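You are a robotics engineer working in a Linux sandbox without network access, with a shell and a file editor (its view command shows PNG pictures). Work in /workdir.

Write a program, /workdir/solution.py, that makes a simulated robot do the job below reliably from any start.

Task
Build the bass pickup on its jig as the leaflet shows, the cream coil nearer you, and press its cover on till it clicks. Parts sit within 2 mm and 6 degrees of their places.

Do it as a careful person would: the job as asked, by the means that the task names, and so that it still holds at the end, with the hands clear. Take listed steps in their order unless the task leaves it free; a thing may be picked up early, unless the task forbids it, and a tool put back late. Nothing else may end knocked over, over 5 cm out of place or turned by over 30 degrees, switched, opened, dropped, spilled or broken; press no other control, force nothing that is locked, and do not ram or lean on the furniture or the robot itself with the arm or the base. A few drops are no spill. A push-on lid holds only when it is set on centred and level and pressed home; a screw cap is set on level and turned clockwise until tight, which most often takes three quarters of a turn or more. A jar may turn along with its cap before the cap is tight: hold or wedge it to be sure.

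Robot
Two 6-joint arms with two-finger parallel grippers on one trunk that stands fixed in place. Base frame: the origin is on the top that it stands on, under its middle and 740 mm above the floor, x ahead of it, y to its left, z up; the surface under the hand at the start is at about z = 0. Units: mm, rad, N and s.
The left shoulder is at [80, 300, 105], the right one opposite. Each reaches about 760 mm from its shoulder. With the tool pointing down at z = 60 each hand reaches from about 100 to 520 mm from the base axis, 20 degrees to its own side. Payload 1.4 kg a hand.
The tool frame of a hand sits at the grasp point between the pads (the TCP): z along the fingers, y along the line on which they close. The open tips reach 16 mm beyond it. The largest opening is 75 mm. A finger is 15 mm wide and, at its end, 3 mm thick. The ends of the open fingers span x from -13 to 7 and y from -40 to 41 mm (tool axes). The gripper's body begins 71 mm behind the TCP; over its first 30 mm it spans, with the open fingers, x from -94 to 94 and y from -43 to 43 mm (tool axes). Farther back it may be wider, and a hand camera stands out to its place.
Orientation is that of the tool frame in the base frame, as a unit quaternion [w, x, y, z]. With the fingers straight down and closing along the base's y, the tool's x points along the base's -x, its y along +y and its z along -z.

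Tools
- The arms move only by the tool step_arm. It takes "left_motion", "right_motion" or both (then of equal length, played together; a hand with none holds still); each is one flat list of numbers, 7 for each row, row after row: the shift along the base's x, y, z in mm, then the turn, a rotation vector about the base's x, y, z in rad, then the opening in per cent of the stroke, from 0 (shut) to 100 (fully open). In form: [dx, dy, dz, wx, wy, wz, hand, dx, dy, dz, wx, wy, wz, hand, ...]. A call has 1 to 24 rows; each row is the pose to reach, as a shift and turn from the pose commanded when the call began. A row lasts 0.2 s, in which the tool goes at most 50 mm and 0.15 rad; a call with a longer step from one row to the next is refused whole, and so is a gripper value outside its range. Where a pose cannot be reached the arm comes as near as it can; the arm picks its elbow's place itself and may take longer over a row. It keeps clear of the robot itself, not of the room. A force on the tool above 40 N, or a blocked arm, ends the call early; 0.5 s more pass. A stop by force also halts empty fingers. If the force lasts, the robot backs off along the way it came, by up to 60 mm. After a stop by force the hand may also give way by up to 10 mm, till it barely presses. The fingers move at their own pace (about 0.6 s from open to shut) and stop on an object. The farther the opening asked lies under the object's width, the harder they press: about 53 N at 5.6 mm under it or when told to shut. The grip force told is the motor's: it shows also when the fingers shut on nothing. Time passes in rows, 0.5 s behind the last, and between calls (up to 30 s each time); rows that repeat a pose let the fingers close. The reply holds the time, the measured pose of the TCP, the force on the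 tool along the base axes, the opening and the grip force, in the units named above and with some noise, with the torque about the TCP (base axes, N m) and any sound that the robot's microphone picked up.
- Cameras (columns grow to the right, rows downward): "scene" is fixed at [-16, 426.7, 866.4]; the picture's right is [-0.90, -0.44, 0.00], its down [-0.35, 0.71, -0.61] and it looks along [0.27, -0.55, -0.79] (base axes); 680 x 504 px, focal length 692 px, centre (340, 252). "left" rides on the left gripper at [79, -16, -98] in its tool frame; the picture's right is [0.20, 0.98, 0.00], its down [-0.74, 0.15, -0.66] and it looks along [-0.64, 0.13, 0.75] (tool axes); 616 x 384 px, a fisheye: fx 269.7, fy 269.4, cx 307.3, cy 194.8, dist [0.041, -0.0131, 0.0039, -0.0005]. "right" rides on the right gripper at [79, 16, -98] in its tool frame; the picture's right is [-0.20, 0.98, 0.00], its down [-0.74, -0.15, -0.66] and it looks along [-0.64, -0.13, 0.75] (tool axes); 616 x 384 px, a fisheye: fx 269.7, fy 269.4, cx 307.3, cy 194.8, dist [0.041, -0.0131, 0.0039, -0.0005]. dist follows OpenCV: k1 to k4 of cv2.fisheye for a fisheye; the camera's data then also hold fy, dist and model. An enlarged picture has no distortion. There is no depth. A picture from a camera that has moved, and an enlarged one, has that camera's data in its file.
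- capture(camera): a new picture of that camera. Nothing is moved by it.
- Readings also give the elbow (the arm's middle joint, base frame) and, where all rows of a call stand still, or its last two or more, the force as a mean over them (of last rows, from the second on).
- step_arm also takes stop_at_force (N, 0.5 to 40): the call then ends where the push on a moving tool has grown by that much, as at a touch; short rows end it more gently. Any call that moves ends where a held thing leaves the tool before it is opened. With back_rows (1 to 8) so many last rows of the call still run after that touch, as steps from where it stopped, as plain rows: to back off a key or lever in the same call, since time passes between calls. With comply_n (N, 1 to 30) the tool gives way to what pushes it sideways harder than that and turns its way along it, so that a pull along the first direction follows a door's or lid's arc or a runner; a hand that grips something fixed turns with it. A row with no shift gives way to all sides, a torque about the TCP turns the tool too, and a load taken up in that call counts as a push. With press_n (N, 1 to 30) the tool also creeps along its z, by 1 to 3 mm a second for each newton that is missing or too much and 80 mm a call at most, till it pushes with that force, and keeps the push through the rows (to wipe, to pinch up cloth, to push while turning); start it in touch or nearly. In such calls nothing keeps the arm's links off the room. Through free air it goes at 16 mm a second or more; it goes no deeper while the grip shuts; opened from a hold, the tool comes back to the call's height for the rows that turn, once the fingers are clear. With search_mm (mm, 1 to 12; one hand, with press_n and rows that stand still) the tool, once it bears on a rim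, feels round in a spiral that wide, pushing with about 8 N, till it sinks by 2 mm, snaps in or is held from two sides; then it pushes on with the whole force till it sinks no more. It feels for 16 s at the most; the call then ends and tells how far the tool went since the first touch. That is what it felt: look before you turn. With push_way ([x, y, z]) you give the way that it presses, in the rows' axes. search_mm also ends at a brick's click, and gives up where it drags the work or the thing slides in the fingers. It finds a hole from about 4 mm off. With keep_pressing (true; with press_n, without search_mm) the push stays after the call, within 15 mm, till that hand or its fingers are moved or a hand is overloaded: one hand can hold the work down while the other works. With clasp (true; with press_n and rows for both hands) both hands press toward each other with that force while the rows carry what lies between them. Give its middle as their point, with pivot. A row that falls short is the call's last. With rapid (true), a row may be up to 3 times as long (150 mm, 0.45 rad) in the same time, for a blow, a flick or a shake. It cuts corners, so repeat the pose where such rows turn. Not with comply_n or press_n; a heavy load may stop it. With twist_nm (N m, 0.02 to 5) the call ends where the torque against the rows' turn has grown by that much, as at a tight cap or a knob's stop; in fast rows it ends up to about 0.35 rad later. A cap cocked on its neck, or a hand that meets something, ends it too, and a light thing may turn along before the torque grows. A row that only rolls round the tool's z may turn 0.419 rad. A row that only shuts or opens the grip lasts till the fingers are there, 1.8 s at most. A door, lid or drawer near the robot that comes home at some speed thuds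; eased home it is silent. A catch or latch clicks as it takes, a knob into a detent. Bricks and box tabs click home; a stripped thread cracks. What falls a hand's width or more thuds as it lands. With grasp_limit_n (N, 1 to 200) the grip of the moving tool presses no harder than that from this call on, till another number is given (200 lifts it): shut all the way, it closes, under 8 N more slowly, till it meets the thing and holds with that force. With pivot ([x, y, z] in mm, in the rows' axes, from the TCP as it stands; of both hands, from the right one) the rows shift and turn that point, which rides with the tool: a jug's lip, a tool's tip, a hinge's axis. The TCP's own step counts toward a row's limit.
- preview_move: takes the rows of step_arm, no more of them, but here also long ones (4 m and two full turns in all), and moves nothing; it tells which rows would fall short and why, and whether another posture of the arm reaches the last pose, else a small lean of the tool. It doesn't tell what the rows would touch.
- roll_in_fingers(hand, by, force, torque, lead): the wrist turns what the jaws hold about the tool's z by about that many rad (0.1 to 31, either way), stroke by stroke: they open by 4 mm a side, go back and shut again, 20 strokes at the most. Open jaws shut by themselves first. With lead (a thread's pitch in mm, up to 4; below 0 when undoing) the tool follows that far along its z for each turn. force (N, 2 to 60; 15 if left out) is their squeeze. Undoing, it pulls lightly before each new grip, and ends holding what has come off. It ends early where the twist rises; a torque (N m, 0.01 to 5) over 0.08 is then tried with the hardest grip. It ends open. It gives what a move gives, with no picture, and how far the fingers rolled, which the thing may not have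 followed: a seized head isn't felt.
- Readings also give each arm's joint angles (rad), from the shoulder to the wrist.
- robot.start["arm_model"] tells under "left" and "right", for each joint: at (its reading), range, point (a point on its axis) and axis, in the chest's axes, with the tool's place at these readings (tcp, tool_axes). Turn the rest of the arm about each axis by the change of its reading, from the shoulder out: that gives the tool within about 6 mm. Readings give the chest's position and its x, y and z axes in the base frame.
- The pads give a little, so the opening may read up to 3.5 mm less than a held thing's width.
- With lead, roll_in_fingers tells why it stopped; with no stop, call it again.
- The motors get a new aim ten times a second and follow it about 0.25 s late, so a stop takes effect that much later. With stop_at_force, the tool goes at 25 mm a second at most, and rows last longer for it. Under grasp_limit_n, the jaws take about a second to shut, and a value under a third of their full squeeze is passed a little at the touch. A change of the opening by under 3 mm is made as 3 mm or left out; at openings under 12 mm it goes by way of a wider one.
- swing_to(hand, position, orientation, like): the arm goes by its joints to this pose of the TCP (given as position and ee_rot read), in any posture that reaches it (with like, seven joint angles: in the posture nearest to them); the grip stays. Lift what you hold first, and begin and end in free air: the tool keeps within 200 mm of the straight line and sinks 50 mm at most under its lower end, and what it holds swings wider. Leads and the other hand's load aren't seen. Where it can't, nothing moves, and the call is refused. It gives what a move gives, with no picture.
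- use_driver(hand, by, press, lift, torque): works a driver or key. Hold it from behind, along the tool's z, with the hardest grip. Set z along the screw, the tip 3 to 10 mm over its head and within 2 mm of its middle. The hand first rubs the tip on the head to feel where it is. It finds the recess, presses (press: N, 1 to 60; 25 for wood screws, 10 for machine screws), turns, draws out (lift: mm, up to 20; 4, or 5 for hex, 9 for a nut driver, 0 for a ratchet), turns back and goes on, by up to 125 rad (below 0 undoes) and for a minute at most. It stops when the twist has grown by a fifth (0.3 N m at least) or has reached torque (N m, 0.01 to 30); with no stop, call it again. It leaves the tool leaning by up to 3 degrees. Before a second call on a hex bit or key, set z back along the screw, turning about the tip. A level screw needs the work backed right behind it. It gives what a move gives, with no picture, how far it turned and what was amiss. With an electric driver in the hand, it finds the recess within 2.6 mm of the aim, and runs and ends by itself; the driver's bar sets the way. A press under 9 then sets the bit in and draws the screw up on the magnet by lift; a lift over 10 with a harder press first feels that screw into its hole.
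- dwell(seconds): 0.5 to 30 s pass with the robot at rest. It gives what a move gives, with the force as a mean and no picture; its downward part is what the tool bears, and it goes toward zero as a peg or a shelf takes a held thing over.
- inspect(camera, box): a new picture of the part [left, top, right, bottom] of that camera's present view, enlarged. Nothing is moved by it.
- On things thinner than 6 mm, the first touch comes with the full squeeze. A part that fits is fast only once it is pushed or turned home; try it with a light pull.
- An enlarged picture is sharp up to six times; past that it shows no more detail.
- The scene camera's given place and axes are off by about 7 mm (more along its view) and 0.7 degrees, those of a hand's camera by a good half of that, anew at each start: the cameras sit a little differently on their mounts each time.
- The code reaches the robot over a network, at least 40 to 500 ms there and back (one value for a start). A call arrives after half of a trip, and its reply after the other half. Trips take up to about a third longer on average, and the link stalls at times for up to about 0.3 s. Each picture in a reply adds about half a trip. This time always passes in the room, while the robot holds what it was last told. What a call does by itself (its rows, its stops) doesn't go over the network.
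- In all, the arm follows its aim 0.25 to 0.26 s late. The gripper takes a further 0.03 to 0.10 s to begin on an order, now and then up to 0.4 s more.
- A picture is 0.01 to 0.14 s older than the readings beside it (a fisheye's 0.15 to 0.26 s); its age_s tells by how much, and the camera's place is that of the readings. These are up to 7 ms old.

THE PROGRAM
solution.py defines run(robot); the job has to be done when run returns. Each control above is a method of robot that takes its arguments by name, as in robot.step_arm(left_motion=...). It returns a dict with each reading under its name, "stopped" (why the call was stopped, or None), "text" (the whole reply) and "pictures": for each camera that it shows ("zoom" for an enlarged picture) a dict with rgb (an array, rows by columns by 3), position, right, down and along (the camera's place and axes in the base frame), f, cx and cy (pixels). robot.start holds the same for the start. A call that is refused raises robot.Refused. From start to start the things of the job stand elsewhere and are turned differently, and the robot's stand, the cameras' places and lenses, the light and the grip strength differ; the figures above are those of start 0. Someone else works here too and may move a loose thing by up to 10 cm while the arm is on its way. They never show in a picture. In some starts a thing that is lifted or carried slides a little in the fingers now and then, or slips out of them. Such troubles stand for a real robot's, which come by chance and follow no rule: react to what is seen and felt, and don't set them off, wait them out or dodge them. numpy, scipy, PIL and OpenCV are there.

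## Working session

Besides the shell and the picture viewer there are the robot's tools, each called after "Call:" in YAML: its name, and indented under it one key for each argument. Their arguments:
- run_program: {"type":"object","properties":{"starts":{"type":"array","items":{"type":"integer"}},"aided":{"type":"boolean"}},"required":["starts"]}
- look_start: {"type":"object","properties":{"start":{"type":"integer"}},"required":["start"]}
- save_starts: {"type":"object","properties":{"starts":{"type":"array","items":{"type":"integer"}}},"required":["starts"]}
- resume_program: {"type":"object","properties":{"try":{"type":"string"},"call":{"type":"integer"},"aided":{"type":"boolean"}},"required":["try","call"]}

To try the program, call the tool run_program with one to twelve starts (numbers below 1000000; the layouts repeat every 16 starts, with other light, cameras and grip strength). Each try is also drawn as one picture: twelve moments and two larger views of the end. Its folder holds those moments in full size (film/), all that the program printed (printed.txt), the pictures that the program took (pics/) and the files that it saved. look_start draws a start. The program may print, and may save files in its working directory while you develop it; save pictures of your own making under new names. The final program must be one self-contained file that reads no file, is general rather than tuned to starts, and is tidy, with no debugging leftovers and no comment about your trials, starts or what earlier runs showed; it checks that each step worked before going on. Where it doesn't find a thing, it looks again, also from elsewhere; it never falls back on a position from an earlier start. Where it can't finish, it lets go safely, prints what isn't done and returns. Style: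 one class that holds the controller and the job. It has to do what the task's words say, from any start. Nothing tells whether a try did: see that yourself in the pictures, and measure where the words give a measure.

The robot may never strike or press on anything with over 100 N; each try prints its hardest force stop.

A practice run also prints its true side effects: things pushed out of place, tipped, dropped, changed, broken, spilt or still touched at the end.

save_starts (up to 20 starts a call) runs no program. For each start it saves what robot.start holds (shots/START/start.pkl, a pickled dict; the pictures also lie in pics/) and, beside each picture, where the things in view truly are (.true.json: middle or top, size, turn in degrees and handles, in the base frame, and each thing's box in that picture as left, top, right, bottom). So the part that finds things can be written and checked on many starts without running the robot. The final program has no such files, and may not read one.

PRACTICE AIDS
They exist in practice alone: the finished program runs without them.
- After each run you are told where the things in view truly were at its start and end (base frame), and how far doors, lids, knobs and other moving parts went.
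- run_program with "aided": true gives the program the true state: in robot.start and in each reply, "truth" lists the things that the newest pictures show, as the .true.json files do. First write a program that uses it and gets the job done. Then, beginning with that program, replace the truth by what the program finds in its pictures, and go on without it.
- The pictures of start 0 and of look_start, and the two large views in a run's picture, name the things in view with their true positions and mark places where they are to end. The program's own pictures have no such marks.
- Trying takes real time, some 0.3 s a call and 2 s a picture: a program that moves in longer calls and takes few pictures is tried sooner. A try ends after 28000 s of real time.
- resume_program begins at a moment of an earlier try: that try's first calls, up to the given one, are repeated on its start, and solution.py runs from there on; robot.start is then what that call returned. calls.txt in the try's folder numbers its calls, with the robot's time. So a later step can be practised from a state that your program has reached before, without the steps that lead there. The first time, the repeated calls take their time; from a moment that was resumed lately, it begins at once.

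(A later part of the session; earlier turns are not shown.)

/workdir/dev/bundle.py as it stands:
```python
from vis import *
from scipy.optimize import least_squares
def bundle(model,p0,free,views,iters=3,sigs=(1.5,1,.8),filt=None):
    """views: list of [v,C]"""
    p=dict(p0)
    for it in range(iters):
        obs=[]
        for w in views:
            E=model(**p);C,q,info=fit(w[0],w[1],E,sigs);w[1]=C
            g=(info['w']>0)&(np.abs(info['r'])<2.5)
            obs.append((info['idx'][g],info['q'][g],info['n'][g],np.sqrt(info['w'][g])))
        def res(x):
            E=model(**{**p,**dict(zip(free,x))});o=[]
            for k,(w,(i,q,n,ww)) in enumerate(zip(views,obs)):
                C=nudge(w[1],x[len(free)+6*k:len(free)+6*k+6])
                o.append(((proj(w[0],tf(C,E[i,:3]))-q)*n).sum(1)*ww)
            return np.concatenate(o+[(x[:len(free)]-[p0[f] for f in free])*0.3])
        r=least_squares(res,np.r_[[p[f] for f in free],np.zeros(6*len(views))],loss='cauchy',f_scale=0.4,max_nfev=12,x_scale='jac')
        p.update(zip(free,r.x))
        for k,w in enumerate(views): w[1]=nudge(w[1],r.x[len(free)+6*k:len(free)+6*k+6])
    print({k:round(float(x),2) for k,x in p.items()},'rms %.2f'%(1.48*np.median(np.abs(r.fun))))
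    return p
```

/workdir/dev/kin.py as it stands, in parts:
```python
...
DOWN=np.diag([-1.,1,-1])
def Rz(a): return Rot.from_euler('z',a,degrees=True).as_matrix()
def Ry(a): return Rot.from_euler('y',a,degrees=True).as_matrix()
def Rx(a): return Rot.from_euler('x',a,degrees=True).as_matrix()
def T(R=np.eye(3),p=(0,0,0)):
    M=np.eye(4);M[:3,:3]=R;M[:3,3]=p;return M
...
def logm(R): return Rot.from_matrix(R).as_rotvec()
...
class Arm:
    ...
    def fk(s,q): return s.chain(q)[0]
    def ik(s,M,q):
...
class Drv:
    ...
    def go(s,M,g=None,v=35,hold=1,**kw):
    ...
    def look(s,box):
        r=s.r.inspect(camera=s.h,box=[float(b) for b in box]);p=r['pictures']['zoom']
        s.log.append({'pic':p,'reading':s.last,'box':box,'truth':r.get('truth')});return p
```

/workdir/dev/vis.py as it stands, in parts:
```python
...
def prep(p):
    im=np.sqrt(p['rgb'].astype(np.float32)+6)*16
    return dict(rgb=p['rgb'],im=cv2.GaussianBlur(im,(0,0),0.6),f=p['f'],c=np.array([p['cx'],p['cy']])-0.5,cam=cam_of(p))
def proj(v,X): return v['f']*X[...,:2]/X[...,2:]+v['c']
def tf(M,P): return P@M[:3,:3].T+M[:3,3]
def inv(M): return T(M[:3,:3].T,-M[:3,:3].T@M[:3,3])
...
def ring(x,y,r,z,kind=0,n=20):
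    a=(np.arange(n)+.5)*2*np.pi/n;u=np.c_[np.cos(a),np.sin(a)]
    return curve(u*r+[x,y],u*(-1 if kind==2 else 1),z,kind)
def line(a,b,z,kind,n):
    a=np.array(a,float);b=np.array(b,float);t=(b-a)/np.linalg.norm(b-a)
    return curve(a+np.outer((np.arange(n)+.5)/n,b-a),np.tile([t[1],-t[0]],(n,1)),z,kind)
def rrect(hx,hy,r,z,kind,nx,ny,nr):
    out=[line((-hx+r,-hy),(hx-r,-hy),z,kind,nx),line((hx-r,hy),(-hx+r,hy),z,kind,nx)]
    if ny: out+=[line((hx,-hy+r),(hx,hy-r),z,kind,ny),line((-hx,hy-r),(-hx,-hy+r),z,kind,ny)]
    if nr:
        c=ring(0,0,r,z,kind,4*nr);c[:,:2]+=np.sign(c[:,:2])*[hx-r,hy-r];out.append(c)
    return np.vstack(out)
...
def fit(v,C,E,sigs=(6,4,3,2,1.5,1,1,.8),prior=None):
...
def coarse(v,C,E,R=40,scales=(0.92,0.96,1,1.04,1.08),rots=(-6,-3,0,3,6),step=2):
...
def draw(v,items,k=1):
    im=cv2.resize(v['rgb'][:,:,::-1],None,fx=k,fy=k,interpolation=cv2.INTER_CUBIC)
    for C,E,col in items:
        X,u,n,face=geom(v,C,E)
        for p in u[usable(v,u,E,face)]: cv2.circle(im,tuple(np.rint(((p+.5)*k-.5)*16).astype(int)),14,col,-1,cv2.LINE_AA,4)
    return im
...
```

```bash
cd /workdir; cat > dev/parts.py <<'EOF'
from vis import *
def plate_model(hx=49,hy=27,r=3,t=1.5,ex=62,ey=7,er=4,px=56,pr=2.3,qx=39,qy=11.5,qr=0.7,qz=14,bottom=True):
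    o=[rrect(hx,hy,r,t,0,30,0,2)]
    for s in (1,-1):
        m=np.array([s,s])
        for a,b,n in (((hx,-hy+r),(hx,-ey-.5),6),((hx,ey+.5),(hx,hy-r),6),((hx+.5,-ey),(ex-er,-ey),4),((ex-er,ey),(hx+.5,ey),4),((ex,-ey+er),(ex,ey-er),3)):
            o.append(line(m*a,m*b,t,0,n))
        c=ring(0,0,er,t,0,12);c=c[c[:,0]*s>0];c[:,:2]+=np.sign(c[:,:2])*[ex-er,ey-er];o.append(c)
    top=np.vstack(o);b=top.copy();b[:,2]=0;b[:,9]=1
    return np.vstack([top]+([b] if bottom else [])+[ring(s*px,0,pr,t,2,14) for s in(1,-1)]+[ring(s*qx,u*qy,qr,qz,0,6) for s in(1,-1) for u in(1,-1)])
def coil_model(hx=44,hy=11,H=13,p1=9.5,p2=28.5,pr=5.1,qx=39,qr=2,ft=1.5):
    return np.vstack([rrect(hx,hy,hy,H,0,24,0,6),rrect(hx,hy,hy,H-ft,1,24,0,6),rrect(hx,hy,hy,0,1,24,0,6)]+[ring(x,0,pr,H,2,20) for x in(-p2,-p1,p1,p2)]+[ring(x,0,qr,H,2,12) for x in(-qx,qx)])
def cover_model(hx=48,hy=26,r=4,H=22,p1=9.5,p2=28.5,py=11.5,pr=5.3):
    return np.vstack([rrect(hx,hy,r,H,0,30,16,3),rrect(hx,hy,r,0,1,30,16,3)]+[ring(x,y,pr,H,2,20) for x in(-p2,-p1,p1,p2) for y in(-py,py)])
def bar_model(hx=34,hy=6,H=6):
    return np.vstack([rrect(hx,hy,.3,H,0,30,5,0),rrect(hx,hy,.3,0,1,30,5,0)])
EOF
cat > dev/m2.py <<'EOF'
import sys,pickle,inspect; sys.path.insert(0,'/workdir/dev')
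from bundle import *
from parts import *
np.set_printoptions(precision=2,suppress=True,linewidth=200)
st,log=pickle.load(open('runs/008_start3/log.pkl','rb'))
L=[l for l in log if 'pic' in l];ims=[];keep={}
for name,model,ids,free in (('plate',plate_model,(0,3,6,7),'hx hy r t ey er px pr qx qy qr qz'),('coil',coil_model,(8,9,10,11,12),'hy p1 p2 pr qx qr ft'),('cover',cover_model,(13,14,15,16),'hy r p1 p2 py pr'),('mag',bar_model,(17,),'hy')):
    p0={k:v.default for k,v in inspect.signature(model).parameters.items()};views=[];E=model()
    for i in ids:
        l=L[i];v=prep(l['pic']);t=l['thing'];C0=inv(v['cam'])@T(Rz(t['yaw']),t['centre'][:2]+[t['foot_top_z'][0]])
        C,sc=coarse(v,C0,E,R=80,step=3);C,q,info=fit(v,C,E);C,q,info=fit(v,C,E);print(name,i,round(sc,2),round(q,2),end=';');views.append([v,C])
    p=bundle(model,p0,free.split(),views,iters=4,sigs=(3,2,1.5))
    keep[name]=(p,views)
    ims+= [draw(w[0],[(w[1],model(**p),(0,255,0))]) for w in views[:2]]
pickle.dump(keep,open('dev/m2.pkl','wb'))
cv2.imwrite('v/a.png',cv2.resize(np.vstack([np.hstack(ims[0:3]),np.hstack(ims[3:6])]),None,fx=.8,fy=.8,interpolation=cv2.INTER_AREA))
EOF
python3 dev/m2.py
```

```text
plate 0 0.37 0.98;plate 3 0.53 0.97;plate 6 0.45 0.98;plate 7 0.4 0.97;{'hx': 49.0, 'hy': 26.97, 'r': 3.04, 't': 2.35, 'ex': 62.0, 'ey': 6.97, 'er': 4.11, 'px': 56.03, 'pr': 2.39, 'qx': 39.23, 'qy': 11.5, 'qr': 0.58, 'qz': 14.41, 'bottom': 1.0} rms 0.11
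coil 8 0.74 0.8;coil 9 0.76 0.86;coil 10 0.8 0.91;coil 11 0.71 0.83;coil 12 0.49 0.91;{'hx': 44.0, 'hy': 11.01, 'H': 13.0, 'p1': 9.47, 'p2': 28.43, 'pr': 4.96, 'qx': 39.09, 'qr': 1.8, 'ft': 1.47} rms 0.10
cover 13 0.53 0.8;cover 14 0.51 0.73;cover 15 0.52 0.72;cover 16 0.54 0.74;{'hx': 48.0, 'hy': 25.98, 'r': 4.08, 'H': 22.0, 'p1': 9.51, 'p2': 28.53, 'py': 11.5, 'pr': 5.62} rms 0.17
mag 17 0.54 0.98;{'hx': 34.0, 'hy': 6.0, 'H': 6.0} rms 0.17
```

View /workdir/v/a.png

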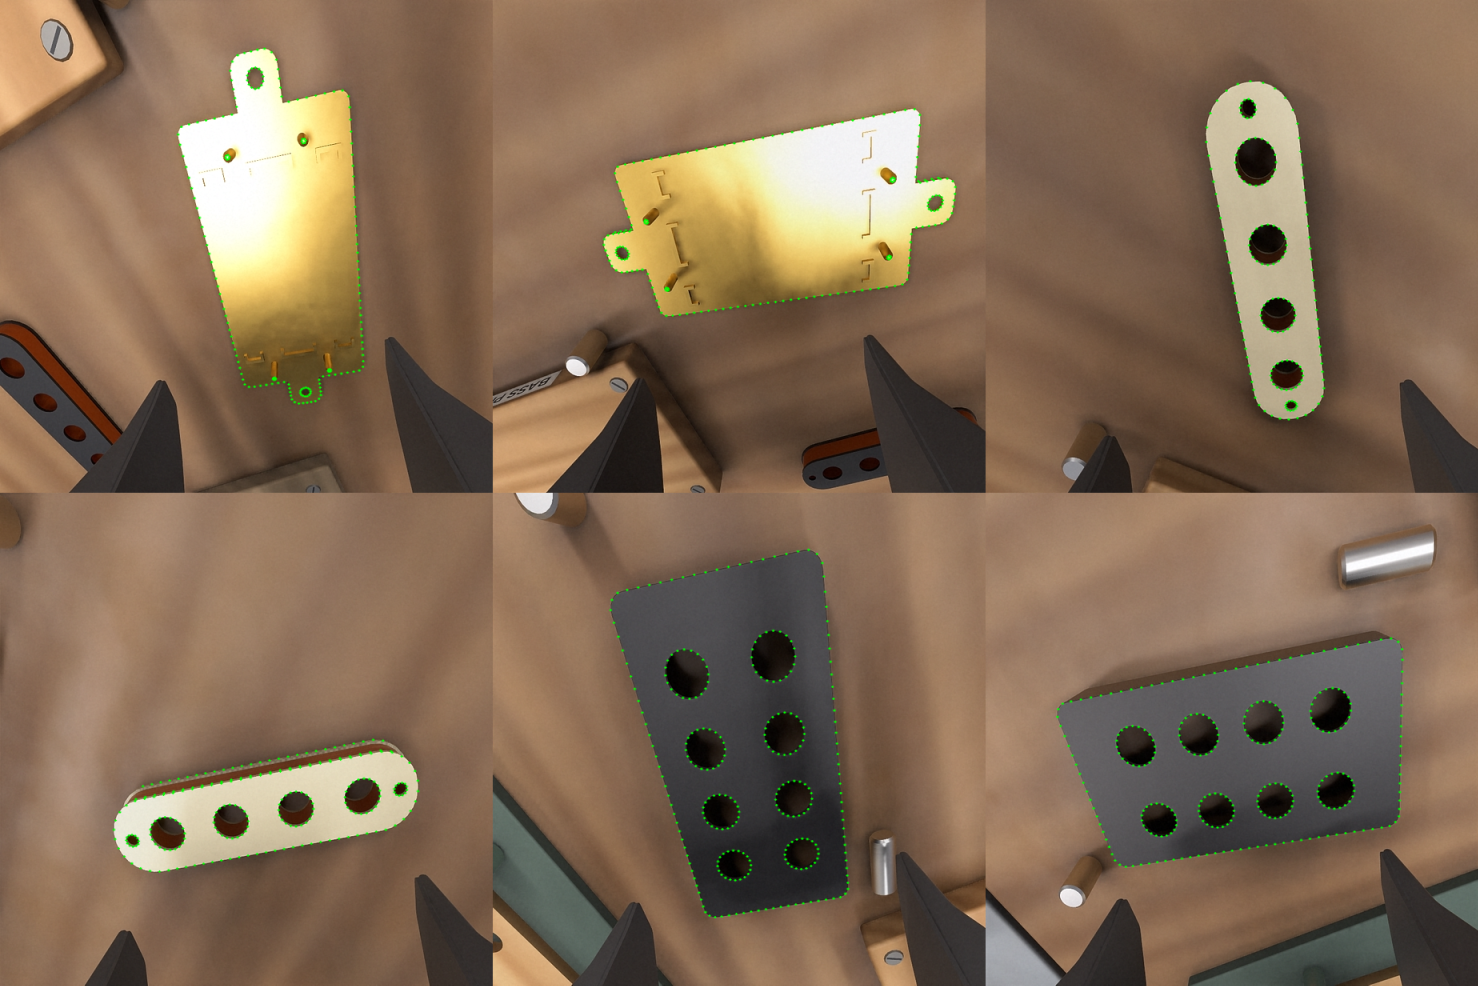

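```bash
cd /workdir; cat > dev/m3.py <<'EOF'
import sys,pickle,inspect; sys.path.insert(0,'/workdir/dev')
from bundle import *
from parts import *
st,log=pickle.load(open('runs/008_start3/log.pkl','rb'))
L=[l for l in log if 'pic' in l];keep=pickle.load(open('dev/m2.pkl','rb'))
p,views=keep['plate'];ims=[]
for i,k,sx in ((2,0,1),(4,1,-1),(5,1,1)):
    v=prep(L[i]['pic']);C=views[k][1];C,q,info=fit(v,C,plate_model(**p),(3,2,2,1.5))
    for sx in (1,-1):
        u=proj(v,tf(C,np.array([sx*37.,0,2.4])))
        if (u>0).all() and (u<616).all(): break
    s=25;ys,xs=np.meshgrid(np.arange(-26*s,26*s)/s,np.arange(29*s,42*s)/s)
    uv=proj(v,tf(C,np.dstack([sx*xs,ys,0*xs+2.35]))).astype(np.float32)
    im=cv2.remap(v['rgb'][:,:,::-1].copy(),uv[...,0],uv[...,1],cv2.INTER_CUBIC)
    for y in range(-26,26,1): cv2.line(im,((y+26)*s,0),((y+26)*s,14 if y%5 else 30),(255,0,0),1)
    for y in range(-25,26,5): cv2.putText(im,str(y),((y+26)*s-8,45),0,.5,(255,0,0))
    for x in range(29,42): cv2.line(im,(0,(x-29)*s),(20,(x-29)*s),(255,0,0),1);cv2.putText(im,str(x),(22,(x-29)*s+5),0,.4,(255,0,0))
    print(i,q,sx,np.round(inv(C)[:3,3]*[sx,1,1],1));ims.append(im)
cv2.imwrite('v/a.png',np.vstack(ims))
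EOF
python3 dev/m3.py
```

```text
2 1.0 1 [-47.4   5.6 158.5]
4 0.9855072463768116 -1 [ -9.4  39.7 156. ]
5 0.9893617021276596 1 [  9.7  39.7 156.1]
```

View /workdir/v/a.png

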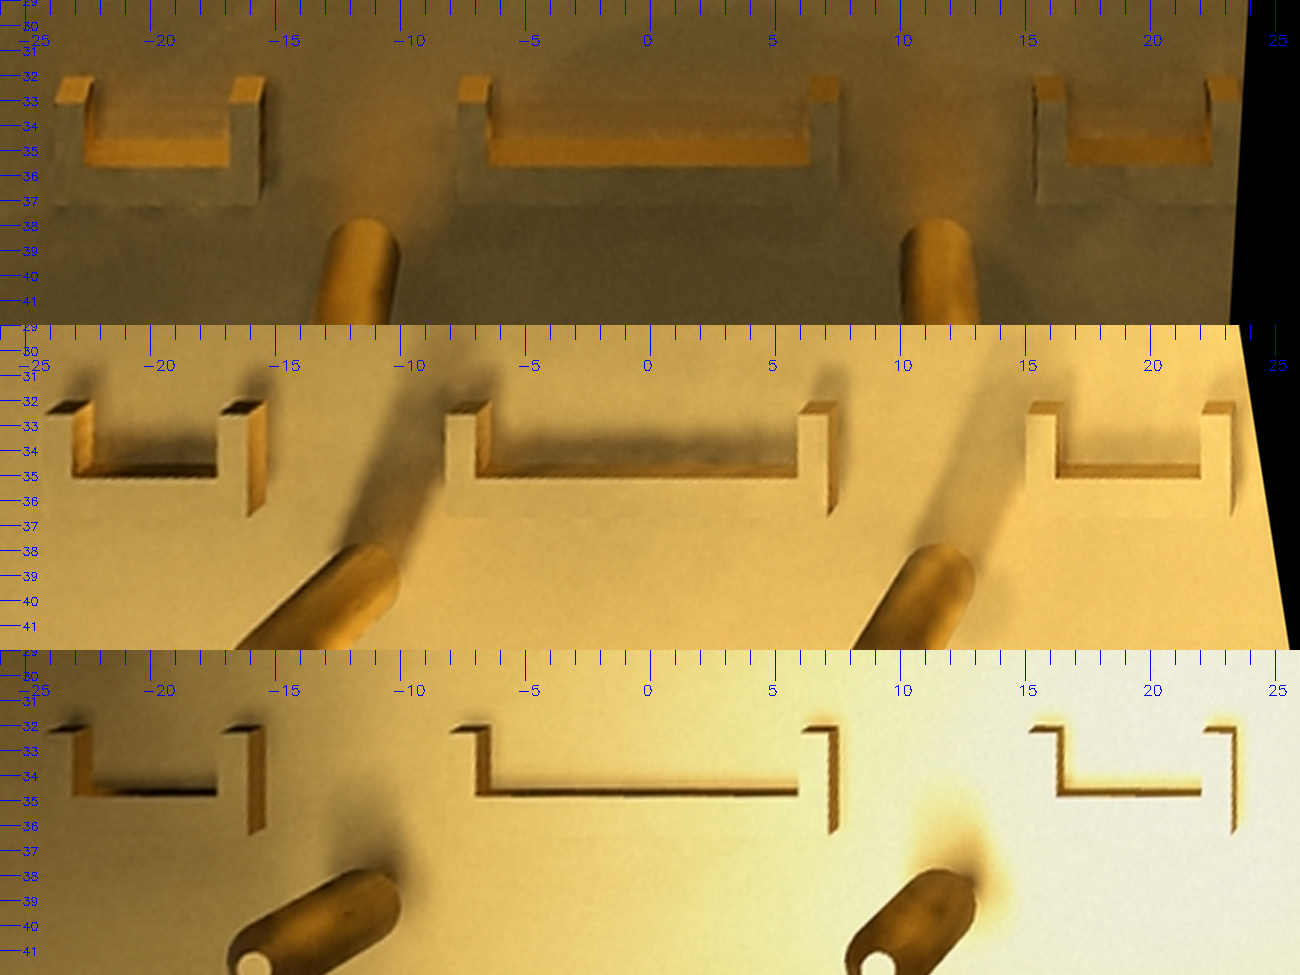

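```bash
cd /workdir; cat >> dev/kin.py <<'EOF'
def goq(D,A,M,g=None,hold=1):
    if g is not None: D.g=g
    q0,_=A.ik(D.cmd,np.array(D.last[D.h+'_joint angles'])[J]);q1,e=A.ik(M,q0)
    if e>0.1 or (q1<A.rng[:,0]).any() or (q1>A.rng[:,1]).any(): print('skip',np.round(M[:3,3]),np.round(q1,2));return False
    n=1
    while 1:
        P=[A.fk(q0+(q1-q0)*i/n) for i in range(n+1)]
        if all(np.linalg.norm(a[:3,3]-b[:3,3])<46 and np.linalg.norm(logm(a[:3,:3]@b[:3,:3].T))<0.14 for a,b in zip(P,P[1:])): break
        n+=1
    P=P[1:]+[P[-1]]*hold
    while P:
        c,P=P[:18],P[18:];rows=[]
        for m in c: rows+=list(m[:3,3]-D.cmd[:3,3])+list(logm(m[:3,:3]@D.cmd[:3,:3].T))+[D.g]
        r=D.r.step_arm(**{D.h+'_motion':[float(x) for x in rows]});D.cmd=c[-1];D.last=r;r['cmd']=c[-1];r.pop('truth',None);D.log.append(r)
        ex=[l for l in r['text'].split('\n') if not l.startswith(('t:','left_','right_','chest','right joints allow','left joints allow'))]
        if ex or r['stopped']: print('!!',np.round(M[:3,3]),r['stopped'],ex)
    return True
EOF
cat > solution.py <<'EOF'
import sys,pickle,time; sys.path.insert(0,'/workdir/dev')
from kin import *
def run(robot):
    D=Drv(robot); A=Arm(robot.start,'right')
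    L=Drv(robot,'left'); L.go(T(Rz(30)@DOWN,[280,430,150]))
    mag=[t for t in robot.start['truth'] if t['name']=='bar magnet'][0]
    jig=np.array(mag['centre'])+Rz(mag['yaw']+90)@[-111,-105,0]
    S=[130,0,486,300]
    for r,az,z,tilt in ((370,-8,150,14),(370,20,150,14),(370,45,150,14),(330,66,140,5),(190,98,135,0),(200,55,135,0),(200,10,135,0),(290,-5,135,0),(290,35,135,0)):
        M=T(Rz(az)@Ry(-tilt)@DOWN,np.array([60,-300,z])+Rz(az)@[r,0,0])
        if goq(D,A,M,0): D.look(S);D.log[-1]['kind']='survey'
    def at(out,z,yaw,ty=0,tx=0): return T(Rz(yaw)@Ry(ty)@Rx(tx)@DOWN,np.r_[jig[:2],z]+Rz(yaw)@[out,0,0])
    for p in ((25,95,-45),(25,80,0),(10,80,45,-15),(15,80,90),(15,80,130,0,-10)):
        if goq(D,A,at(*p),0): D.look(S);D.log[-1]['kind']='cal'
    goq(D,A,at(-45,60,0))
    for g in (0,20,45,70,100):
        goq(D,A,at(-45,60,0),g,hold=3);D.look([180,80,436,330]);D.log[-1]['kind']='finger'
    pickle.dump((robot.start,D.log),open('log.pkl','wb'))
EOF
```

```text
(no output)
```

Call:
run_program:
  starts: [32,33,34,35,36,37,38,39]
  aided: true

```text
start 32: the program ran to its end; ended at 57 s after 40 calls; force stops 0; side effects: none; picture: runs/009_start32/film.png
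truly, at the start (base frame, mm): base plate middle [242.0, 90.0, 20.0], turned 85.0 degrees; bar magnet middle [324.0, 36.0, 18.0], turned -90.0 degrees; maple spacer middle [413.0, -82.0, 18.0], turned -90.0 degrees; maple spacer middle [379.0, -82.0, 18.0], turned -90.0 degrees; cream coil middle [252.0, 71.0, 7.0], turned -64.0 degrees; black coil middle [64.0, -106.0, 7.0], turned -37.0 degrees; pole piece middle [272.0, -239.0, 12.0], turned -26.0 degrees; pole piece middle [439.0, -23.0, 12.0], turned -8.0 degrees; pole piece middle [329.0, -58.0, 20.0], turned 172.0 degrees; pole piece middle [459.0, -191.0, 12.0], turned 145.0 degrees; pole piece middle [464.0, -294.0, 12.0], turned -3.0 degrees; pole piece middle [410.0, 130.0, 12.0], turned -104.0 degrees; pole piece middle [456.0, 28.0, 12.0], turned -163.0 degrees; pole piece middle [234.0, -188.0, 12.0], turned 55.0 degrees; pickup cover middle [203.0, -267.0, 11.0], turned 57.0 degrees; soundhole humidifier middle [408.0, -418.0, 37.0], turned -90.0 degrees
truly, at the end (base frame, mm): base plate middle [242.0, 90.0, 20.0], turned 85.0 degrees; bar magnet middle [324.0, 36.0, 18.0], turned -90.0 degrees; maple spacer middle [413.0, -82.0, 18.0], turned -90.0 degrees; maple spacer middle [379.0, -82.0, 18.0], turned -90.0 degrees; cream coil middle [252.0, 71.0, 7.0], turned -64.0 degrees; black coil middle [64.0, -106.0, 7.0], turned -37.0 degrees; pole piece middle [272.0, -239.0, 12.0], turned -26.0 degrees; pole piece middle [439.0, -23.0, 12.0], turned -8.0 degrees; pole piece middle [329.0, -58.0, 20.0], turned 172.0 degrees; pole piece middle [459.0, -191.0, 12.0], turned 145.0 degrees; pole piece middle [464.0, -294.0, 12.0], turned -3.0 degrees; pole piece middle [410.0, 130.0, 12.0], turned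 -104.0 degrees; pole piece middle [456.0, 28.0, 12.0], turned -163.0 degrees; pole piece middle [234.0, -188.0, 12.0], turned 55.0 degrees; pickup cover middle [203.0, -267.0, 11.0], turned 57.0 degrees; pickup parts board middle [367.0, -82.0, 8.0], turned -90.0 degrees

start 33: the program ran to its end; ended at 47 s after 40 calls; force stops 0; side effects: none; picture: runs/009_start33/film.png
truly, at the start (base frame, mm): base plate middle [165.0, -193.0, 7.0], turned 61.0 degrees; bar magnet middle [374.0, -14.0, 18.0], turned -90.0 degrees; maple spacer middle [463.0, -132.0, 18.0], turned -90.0 degrees; maple spacer middle [429.0, -132.0, 18.0], turned -90.0 degrees; cream coil middle [294.0, -21.0, 7.0], turned -15.0 degrees; black coil middle [135.0, -39.0, 7.0], turned 60.0 degrees; pole piece middle [498.0, -358.0, 12.0], turned -159.0 degrees; pole piece middle [394.0, 81.0, 12.0], turned -177.0 degrees; pole piece middle [508.0, -114.0, 12.0], turned 28.0 degrees; pole piece middle [501.0, -215.0, 12.0], turned 53.0 degrees; pole piece middle [503.0, -183.0, 12.0], turned 107.0 degrees; pole piece middle [377.0, -354.0, 12.0], turned 8.0 degrees; pole piece middle [189.0, -58.0, 12.0], turned 77.0 degrees; pole piece middle [319.0, -273.0, 12.0], turned 10.0 degrees; pickup cover middle [190.0, -335.0, 11.0], turned -44.0 degrees; guitar polish bottle middle [399.0, -468.0, 45.0], turned -90.0 degrees
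truly, at the end (base frame, mm): base plate middle [165.0, -193.0, 7.0], turned 61.0 degrees; bar magnet middle [374.0, -14.0, 18.0], turned -90.0 degrees; maple spacer middle [463.0, -132.0, 18.0], turned -90.0 degrees; maple spacer middle [429.0, -132.0, 18.0], turned -90.0 degrees; cream coil middle [294.0, -21.0, 7.0], turned -15.0 degrees; black coil middle [135.0, -39.0, 7.0], turned 60.0 degrees; pole piece middle [394.0, 81.0, 12.0], turned -177.0 degrees; pole piece middle [508.0, -114.0, 12.0], turned 28.0 degrees; pole piece middle [501.0, -215.0, 12.0], turned 53.0 degrees; pole piece middle [503.0, -183.0, 12.0], turned 107.0 degrees; pole piece middle [377.0, -354.0, 12.0], turned 8.0 degrees; pole piece middle [189.0, -58.0, 12.0], turned 77.0 degrees; pickup cover middle [190.0, -335.0, 11.0], turned -44.0 degrees; pickup parts board middle [417.0, -132.0, 8.0], turned -90.0 degrees; short tone bar middle [279.0, 593.0, 7.0], turned 0.0 degrees; long tone bar middle [451.0, 555.0, 7.0], turned 0.0 degrees

start 34: the program ran to its end; ended at 40 s after 40 calls; force stops 0; side effects: none; picture: runs/009_start34/film.png
truly, at the start (base frame, mm): base plate middle [230.0, 98.0, 20.0], turned -152.0 degrees; bar magnet middle [374.0, -14.0, 18.0], turned -90.0 degrees; maple spacer middle [463.0, -132.0, 18.0], turned -90.0 degrees; maple spacer middle [429.0, -132.0, 18.0], turned -90.0 degrees; cream coil middle [292.0, 53.0, 7.0], turned 142.0 degrees; black coil middle [194.0, 106.0, 7.0], turned -62.0 degrees; pole piece middle [344.0, -104.0, 12.0], turned -25.0 degrees; pole piece middle [437.0, -356.0, 12.0], turned 107.0 degrees; pole piece middle [373.0, -256.0, 20.0], turned 134.0 degrees; pole piece middle [275.0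, -239.0, 12.0], turned 163.0 degrees; pole piece middle [207.0, -254.0, 12.0], turned -80.0 degrees; pole piece middle [145.0, -241.0, 12.0], turned -164.0 degrees; pole piece middle [491.0, 7.0, 12.0], turned -178.0 degrees; pole piece middle [190.0, -95.0, 12.0], turned 140.0 degrees; pickup cover middle [287.0, -298.0, 11.0], turned 15.0 degrees; guitar polish bottle middle [399.0, -468.0, 45.0], turned -90.0 degrees
truly, at the end (base frame, mm): base plate middle [230.0, 98.0, 20.0], turned -152.0 degrees; bar magnet middle [374.0, -14.0, 18.0], turned -90.0 degrees; maple spacer middle [463.0, -132.0, 18.0], turned -90.0 degrees; maple spacer middle [429.0, -132.0, 18.0], turned -90.0 degrees; cream coil middle [292.0, 53.0, 7.0], turned 142.0 degrees; black coil middle [194.0, 106.0, 7.0], turned -62.0 degrees; pole piece middle [344.0, -104.0, 12.0], turned -25.0 degrees; pole piece middle [275.0, -239.0, 12.0], turned 163.0 degrees; pole piece middle [207.0, -254.0, 12.0], turned -80.0 degrees; pole piece middle [145.0, -241.0, 12.0], turned -164.0 degrees; pole piece middle [491.0, 7.0, 12.0], turned -178.0 degrees; pole piece middle [190.0, -95.0, 12.0], turned 140.0 degrees; pickup cover middle [287.0, -298.0, 11.0], turned 15.0 degrees; pickup parts board middle [417.0, -132.0, 8.0], turned -90.0 degrees; short tone bar middle [279.0, 593.0, 7.0], turned 0.0 degrees; long tone bar middle [451.0, 555.0, 7.0], turned 0.0 degrees

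start 35: the program ran to its end; ended at 51 s after 40 calls; force stops 0; side effects: none; picture: runs/009_start35/film.png
truly, at the start (base frame, mm): base plate middle [201.0, 64.0, 7.0], turned 77.0 degrees; bar magnet middle [417.0, 2.0, 18.0], turned -89.0 degrees; maple spacer middle [509.0, -114.0, 18.0], turned -89.0 degrees; maple spacer middle [475.0, -115.0, 18.0], turned -89.0 degrees; cream coil middle [144.0, -149.0, 7.0], turned -144.0 degrees; black coil middle [319.0, 81.0, 7.0], turned -89.0 degrees; pole piece middle [294.0, -183.0, 5.0], turned -14.0 degrees; pole piece middle [426.0, -354.0, 12.0], turned -73.0 degrees; pole piece middle [421.0, -250.0, 20.0], turned 29.0 degrees; pole piece middle [215.0, -23.0, 12.0], turned -59.0 degrees; pole piece middle [412.0, -143.0, 20.0], turned 87.0 degrees; pole piece middle [224.0, -181.0, 12.0], turned 118.0 degrees; pole piece middle [338.0, -313.0, 12.0], turned 0.0 degrees; pole piece middle [181.0, -320.0, 12.0], turned 113.0 degrees; pickup cover middle [323.0, -239.0, 11.0], turned 75.0 degrees; guitar polish bottle middle [399.0, -418.0, 45.0], turned -90.0 degrees
truly, at the end (base frame, mm): base plate middle [201.0, 64.0, 7.0], turned 77.0 degrees; bar magnet middle [417.0, 2.0, 18.0], turned -89.0 degrees; maple spacer middle [509.0, -114.0, 18.0], turned -89.0 degrees; maple spacer middle [475.0, -115.0, 18.0], turned -89.0 degrees; cream coil middle [144.0, -149.0, 7.0], turned -144.0 degrees; black coil middle [319.0, 81.0, 7.0], turned -89.0 degrees; pole piece middle [294.0, -183.0, 5.0], turned -14.0 degrees; pole piece middle [426.0, -354.0, 12.0], turned -73.0 degrees; pole piece middle [215.0, -23.0, 12.0], turned -59.0 degrees; pole piece middle [412.0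, -143.0, 20.0], turned 87.0 degrees; pole piece middle [224.0, -181.0, 12.0], turned 118.0 degrees; pole piece middle [338.0, -313.0, 12.0], turned 0.0 degrees; pole piece middle [181.0, -320.0, 12.0], turned 113.0 degrees; pickup cover middle [323.0, -239.0, 11.0], turned 75.0 degrees; pickup parts board middle [463.0, -115.0, 8.0], turned -89.0 degrees; short tone bar middle [279.0, 643.0, 7.0], turned 0.0 degrees

start 36: the program ran to its end; ended at 51 s after 40 calls; force stops 0; side effects: none; picture: runs/009_start36/film.png
truly, at the start (base frame, mm): base plate middle [439.0, 87.0, 19.0], turned -74.0 degrees; bar magnet middle [374.0, 36.0, 18.0], turned -90.0 degrees; maple spacer middle [463.0, -82.0, 18.0], turned -90.0 degrees; maple spacer middle [429.0, -82.0, 18.0], turned -90.0 degrees; cream coil middle [310.0, 70.0, 7.0], turned -64.0 degrees; black coil middle [148.0, -152.0, 7.0], turned 155.0 degrees; pole piece middle [419.0, -321.0, 12.0], turned 144.0 degrees; pole piece middle [492.0, -205.0, 12.0], turned 48.0 degrees; pole piece middle [227.0, -165.0, 12.0], turned 113.0 degrees; pole piece middle [519.0, -84.0, 12.0], turned -98.0 degrees; pole piece middle [238.0, 115.0, 12.0], turned -165.0 degrees; pole piece middle [246.0, -194.0, 12.0], turned 92.0 degrees; pole piece middle [262.0, -239.0, 12.0], turned -148.0 degrees; pole piece middle [280.0, -285.0, 12.0], turned -92.0 degrees; pickup cover middle [208.0, -270.0, 11.0], turned -83.0 degrees; guitar polish bottle middle [399.0, -418.0, 45.0], turned -90.0 degrees
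truly, at the end (base frame, mm): base plate middle [439.0, 87.0, 19.0], turned -74.0 degrees; bar magnet middle [374.0, 36.0, 18.0], turned -90.0 degrees; maple spacer middle [463.0, -82.0, 18.0], turned -90.0 degrees; maple spacer middle [429.0, -82.0, 18.0], turned -90.0 degrees; cream coil middle [310.0, 70.0, 7.0], turned -64.0 degrees; black coil middle [148.0, -152.0, 7.0], turned 155.0 degrees; pole piece middle [419.0, -321.0, 12.0], turned 144.0 degrees; pole piece middle [227.0, -165.0, 12.0], turned 113.0 degrees; pole piece middle [519.0, -84.0, 12.0], turned -98.0 degrees; pole piece middle [238.0, 115.0, 12.0], turned -165.0 degrees; pole piece middle [246.0, -194.0, 12.0], turned 92.0 degrees; pole piece middle [262.0, -239.0, 12.0], turned -148.0 degrees; pole piece middle [280.0, -285.0, 12.0], turned -92.0 degrees; pickup cover middle [208.0, -270.0, 11.0], turned -83.0 degrees; pickup parts board middle [417.0, -82.0, 8.0], turned -90.0 degrees; short tone bar middle [279.0, 643.0, 7.0], turned 0.0 degrees

start 37: the program ran to its end; ended at 47 s after 40 calls; force stops 0; side effects: none; picture: runs/009_start37/film.png
truly, at the start (base frame, mm): base plate middle [482.0, 85.0, 21.0], turned -111.0 degrees; bar magnet middle [392.0, 0.0, 18.0], turned -86.0 degrees; maple spacer middle [489.0, -110.0, 18.0], turned -86.0 degrees; maple spacer middle [455.0, -113.0, 18.0], turned -86.0 degrees; cream coil middle [261.0, 51.0, 7.0], turned -99.0 degrees; black coil middle [153.0, 68.0, 7.0], turned 38.0 degrees; pole piece middle [278.0, -279.0, 12.0], turned 138.0 degrees; pole piece middle [197.0, -41.0, 12.0], turned -28.0 degrees; pole piece middle [282.0, -331.0, 12.0], turned -164.0 degrees; pole piece middle [297.0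, -21.0, 12.0], turned 51.0 degrees; pole piece middle [240.0, -236.0, 12.0], turned -74.0 degrees; pole piece middle [135.0, -14.0, 12.0], turned -101.0 degrees; pole piece middle [406.0, -125.0, 20.0], turned -88.0 degrees; pole piece middle [362.0, -372.0, 12.0], turned -153.0 degrees; pickup cover middle [187.0, -326.0, 11.0], turned -133.0 degrees; guitar polish bottle middle [399.0, -468.0, 45.0], turned -90.0 degrees
truly, at the end (base frame, mm): base plate middle [482.0, 85.0, 21.0], turned -111.0 degrees; bar magnet middle [392.0, 0.0, 18.0], turned -86.0 degrees; maple spacer middle [489.0, -110.0, 18.0], turned -86.0 degrees; maple spacer middle [455.0, -113.0, 18.0], turned -86.0 degrees; cream coil middle [261.0, 51.0, 7.0], turned -99.0 degrees; black coil middle [153.0, 68.0, 7.0], turned 38.0 degrees; pole piece middle [278.0, -279.0, 12.0], turned 138.0 degrees; pole piece middle [197.0, -41.0, 12.0], turned -28.0 degrees; pole piece middle [282.0, -331.0, 12.0], turned -164.0 degrees; pole piece middle [297.0, -21.0, 12.0], turned 51.0 degrees; pole piece middle [240.0, -236.0, 12.0], turned -74.0 degrees; pole piece middle [135.0, -14.0, 12.0], turned -101.0 degrees; pole piece middle [406.0, -125.0, 20.0], turned -88.0 degrees; pole piece middle [362.0, -372.0, 12.0], turned -153.0 degrees; pickup cover middle [187.0, -326.0, 11.0], turned -133.0 degrees; pickup parts board middle [444.0, -114.0, 8.0], turned -86.0 degrees

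start 38: the program ran to its end; ended at 57 s after 40 calls; force stops 0; side effects: none; picture: runs/009_start38/film.png
truly, at the start (base frame, mm): base plate middle [439.0, -14.0, 22.0], turned -90.0 degrees; bar magnet middle [374.0, -14.0, 18.0], turned -90.0 degrees; maple spacer middle [463.0, -132.0, 18.0], turned -90.0 degrees; maple spacer middle [429.0, -132.0, 18.0], turned -90.0 degrees; cream coil middle [190.0, -182.0, 7.0], turned 120.0 degrees; black coil middle [311.0, 37.0, 7.0], turned -91.0 degrees; pole piece middle [274.0, -281.0, 12.0], turned -57.0 degrees; pole piece middle [445.0, -384.0, 12.0], turned -14.0 degrees; pole piece middle [407.0, -371.0, 12.0], turned -140.0 degrees; pole piece middle [326.0, -232.0, 12.0], turned -171.0 degrees; pole piece middle [254.0, 47.0, 12.0], turned -49.0 degrees; pole piece middle [209.0, -92.0, 12.0], turned -104.0 degrees; pole piece middle [517.0, -159.0, 12.0], turned 36.0 degrees; pole piece middle [175.0, -311.0, 12.0], turned 119.0 degrees; pickup cover middle [67.0, -108.0, 11.0], turned -36.0 degrees; guitar polish bottle middle [399.0, -468.0, 45.0], turned -90.0 degrees
truly, at the end (base frame, mm): base plate middle [439.0, -14.0, 22.0], turned -90.0 degrees; bar magnet middle [374.0, -14.0, 18.0], turned -90.0 degrees; maple spacer middle [463.0, -132.0, 18.0], turned -90.0 degrees; maple spacer middle [429.0, -132.0, 18.0], turned -90.0 degrees; cream coil middle [190.0, -182.0, 7.0], turned 120.0 degrees; black coil middle [311.0, 37.0, 7.0], turned -91.0 degrees; pole piece middle [274.0, -281.0, 12.0], turned -57.0 degrees; pole piece middle [407.0, -371.0, 12.0], turned -140.0 degrees; pole piece middle [254.0, 47.0, 12.0], turned -49.0 degrees; pole piece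 middle [209.0, -92.0, 12.0], turned -104.0 degrees; pole piece middle [517.0, -159.0, 12.0], turned 36.0 degrees; pole piece middle [175.0, -311.0, 12.0], turned 119.0 degrees; pickup cover middle [67.0, -108.0, 11.0], turned -36.0 degrees; pickup parts board middle [417.0, -132.0, 8.0], turned -90.0 degrees; short tone bar middle [279.0, 593.0, 7.0], turned 0.0 degrees; tail block middle [227.0, 635.0, 25.0], turned -90.0 degrees

start 39: the program ran to its end; ended at 52 s after 40 calls; force stops 0; side effects: none; picture: runs/009_start39/film.png
truly, at the start (base frame, mm): base plate middle [440.0, -13.0, 22.0], turned -89.0 degrees; bar magnet middle [375.0, -15.0, 18.0], turned -89.0 degrees; maple spacer middle [466.0, -131.0, 18.0], turned -89.0 degrees; maple spacer middle [432.0, -132.0, 18.0], turned -89.0 degrees; cream coil middle [82.0, -88.0, 7.0], turned 18.0 degrees; black coil middle [160.0, 59.0, 7.0], turned -107.0 degrees; pole piece middle [322.0, -262.0, 12.0], turned -161.0 degrees; pole piece middle [161.0, -62.0, 12.0], turned 142.0 degrees; pole piece middle [369.0, -249.0, 20.0], turned 36.0 degrees; pole piece middle [189.0, -99.0, 12.0], turned -105.0 degrees; pole piece middle [446.0, -337.0, 5.0], turned 0.0 degrees; pole piece middle [451.0, -363.0, 12.0], turned 25.0 degrees; pole piece middle [369.0, -130.0, 20.0], turned 179.0 degrees; pole piece middle [385.0, -159.0, 20.0], turned -34.0 degrees; pickup cover middle [212.0, -297.0, 11.0], turned -118.0 degrees; guitar polish bottle middle [399.0, -468.0, 45.0], turned -90.0 degrees
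truly, at the end (base frame, mm): base plate middle [440.0, -13.0, 22.0], turned -89.0 degrees; bar magnet middle [375.0, -15.0, 18.0], turned -89.0 degrees; maple spacer middle [466.0, -131.0, 18.0], turned -89.0 degrees; maple spacer middle [432.0, -132.0, 18.0], turned -89.0 degrees; cream coil middle [82.0, -88.0, 7.0], turned 18.0 degrees; black coil middle [160.0, 59.0, 7.0], turned -107.0 degrees; pole piece middle [161.0, -62.0, 12.0], turned 142.0 degrees; pole piece middle [189.0, -99.0, 12.0], turned -105.0 degrees; pole piece middle [369.0, -130.0, 20.0], turned 179.0 degrees; pole piece middle [385.0, -159.0, 20.0], turned -34.0 degrees; pickup cover middle [212.0, -297.0, 11.0], turned -118.0 degrees; pickup parts board middle [420.0, -132.0, 8.0], turned -89.0 degrees; short tone bar middle [279.0, 593.0, 7.0], turned 0.0 degrees; tail block middle [227.0, 635.0, 25.0], turned -90.0 degrees; long tone bar middle [451.0, 555.0, 7.0], turned 0.0 degrees; transverse bar middle [439.0, 593.0, 9.0], turned 0.0 degrees
```

```bash
cd /workdir
python3 -c "
import pickle,cv2,numpy as np
st,log=pickle.load(open('runs/009_start35/log.pkl','rb'))
L=[l for l in log if 'pic' in l]
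print([(l['kind'][0],int(l['pic']['f'])) for l in L])
a=[cv2.resize(l['pic']['rgb'],(400,400),interpolation=cv2.INTER_AREA) for l in L]
cv2.imwrite('v/a.png',np.vstack([np.hstack(a[0:4]),np.hstack(a[4:8]),np.hstack([a[8],a[14],a[16],a[18]])])[:,:,::-1])
cv2.imwrite('v/b.png',np.hstack([L[14]['pic']['rgb'][150:],L[18]['pic']['rgb'][150:]])[:,:,::-1])
"
```

```text
[('s', 325), ('s', 325), ('s', 325), ('s', 325), ('s', 325), ('s', 325), ('s', 325), ('s', 325), ('s', 325), ('c', 325), ('c', 325), ('c', 325), ('c', 325), ('c', 325), ('f', 554), ('f', 554), ('f', 554), ('f', 554), ('f', 554)]
```

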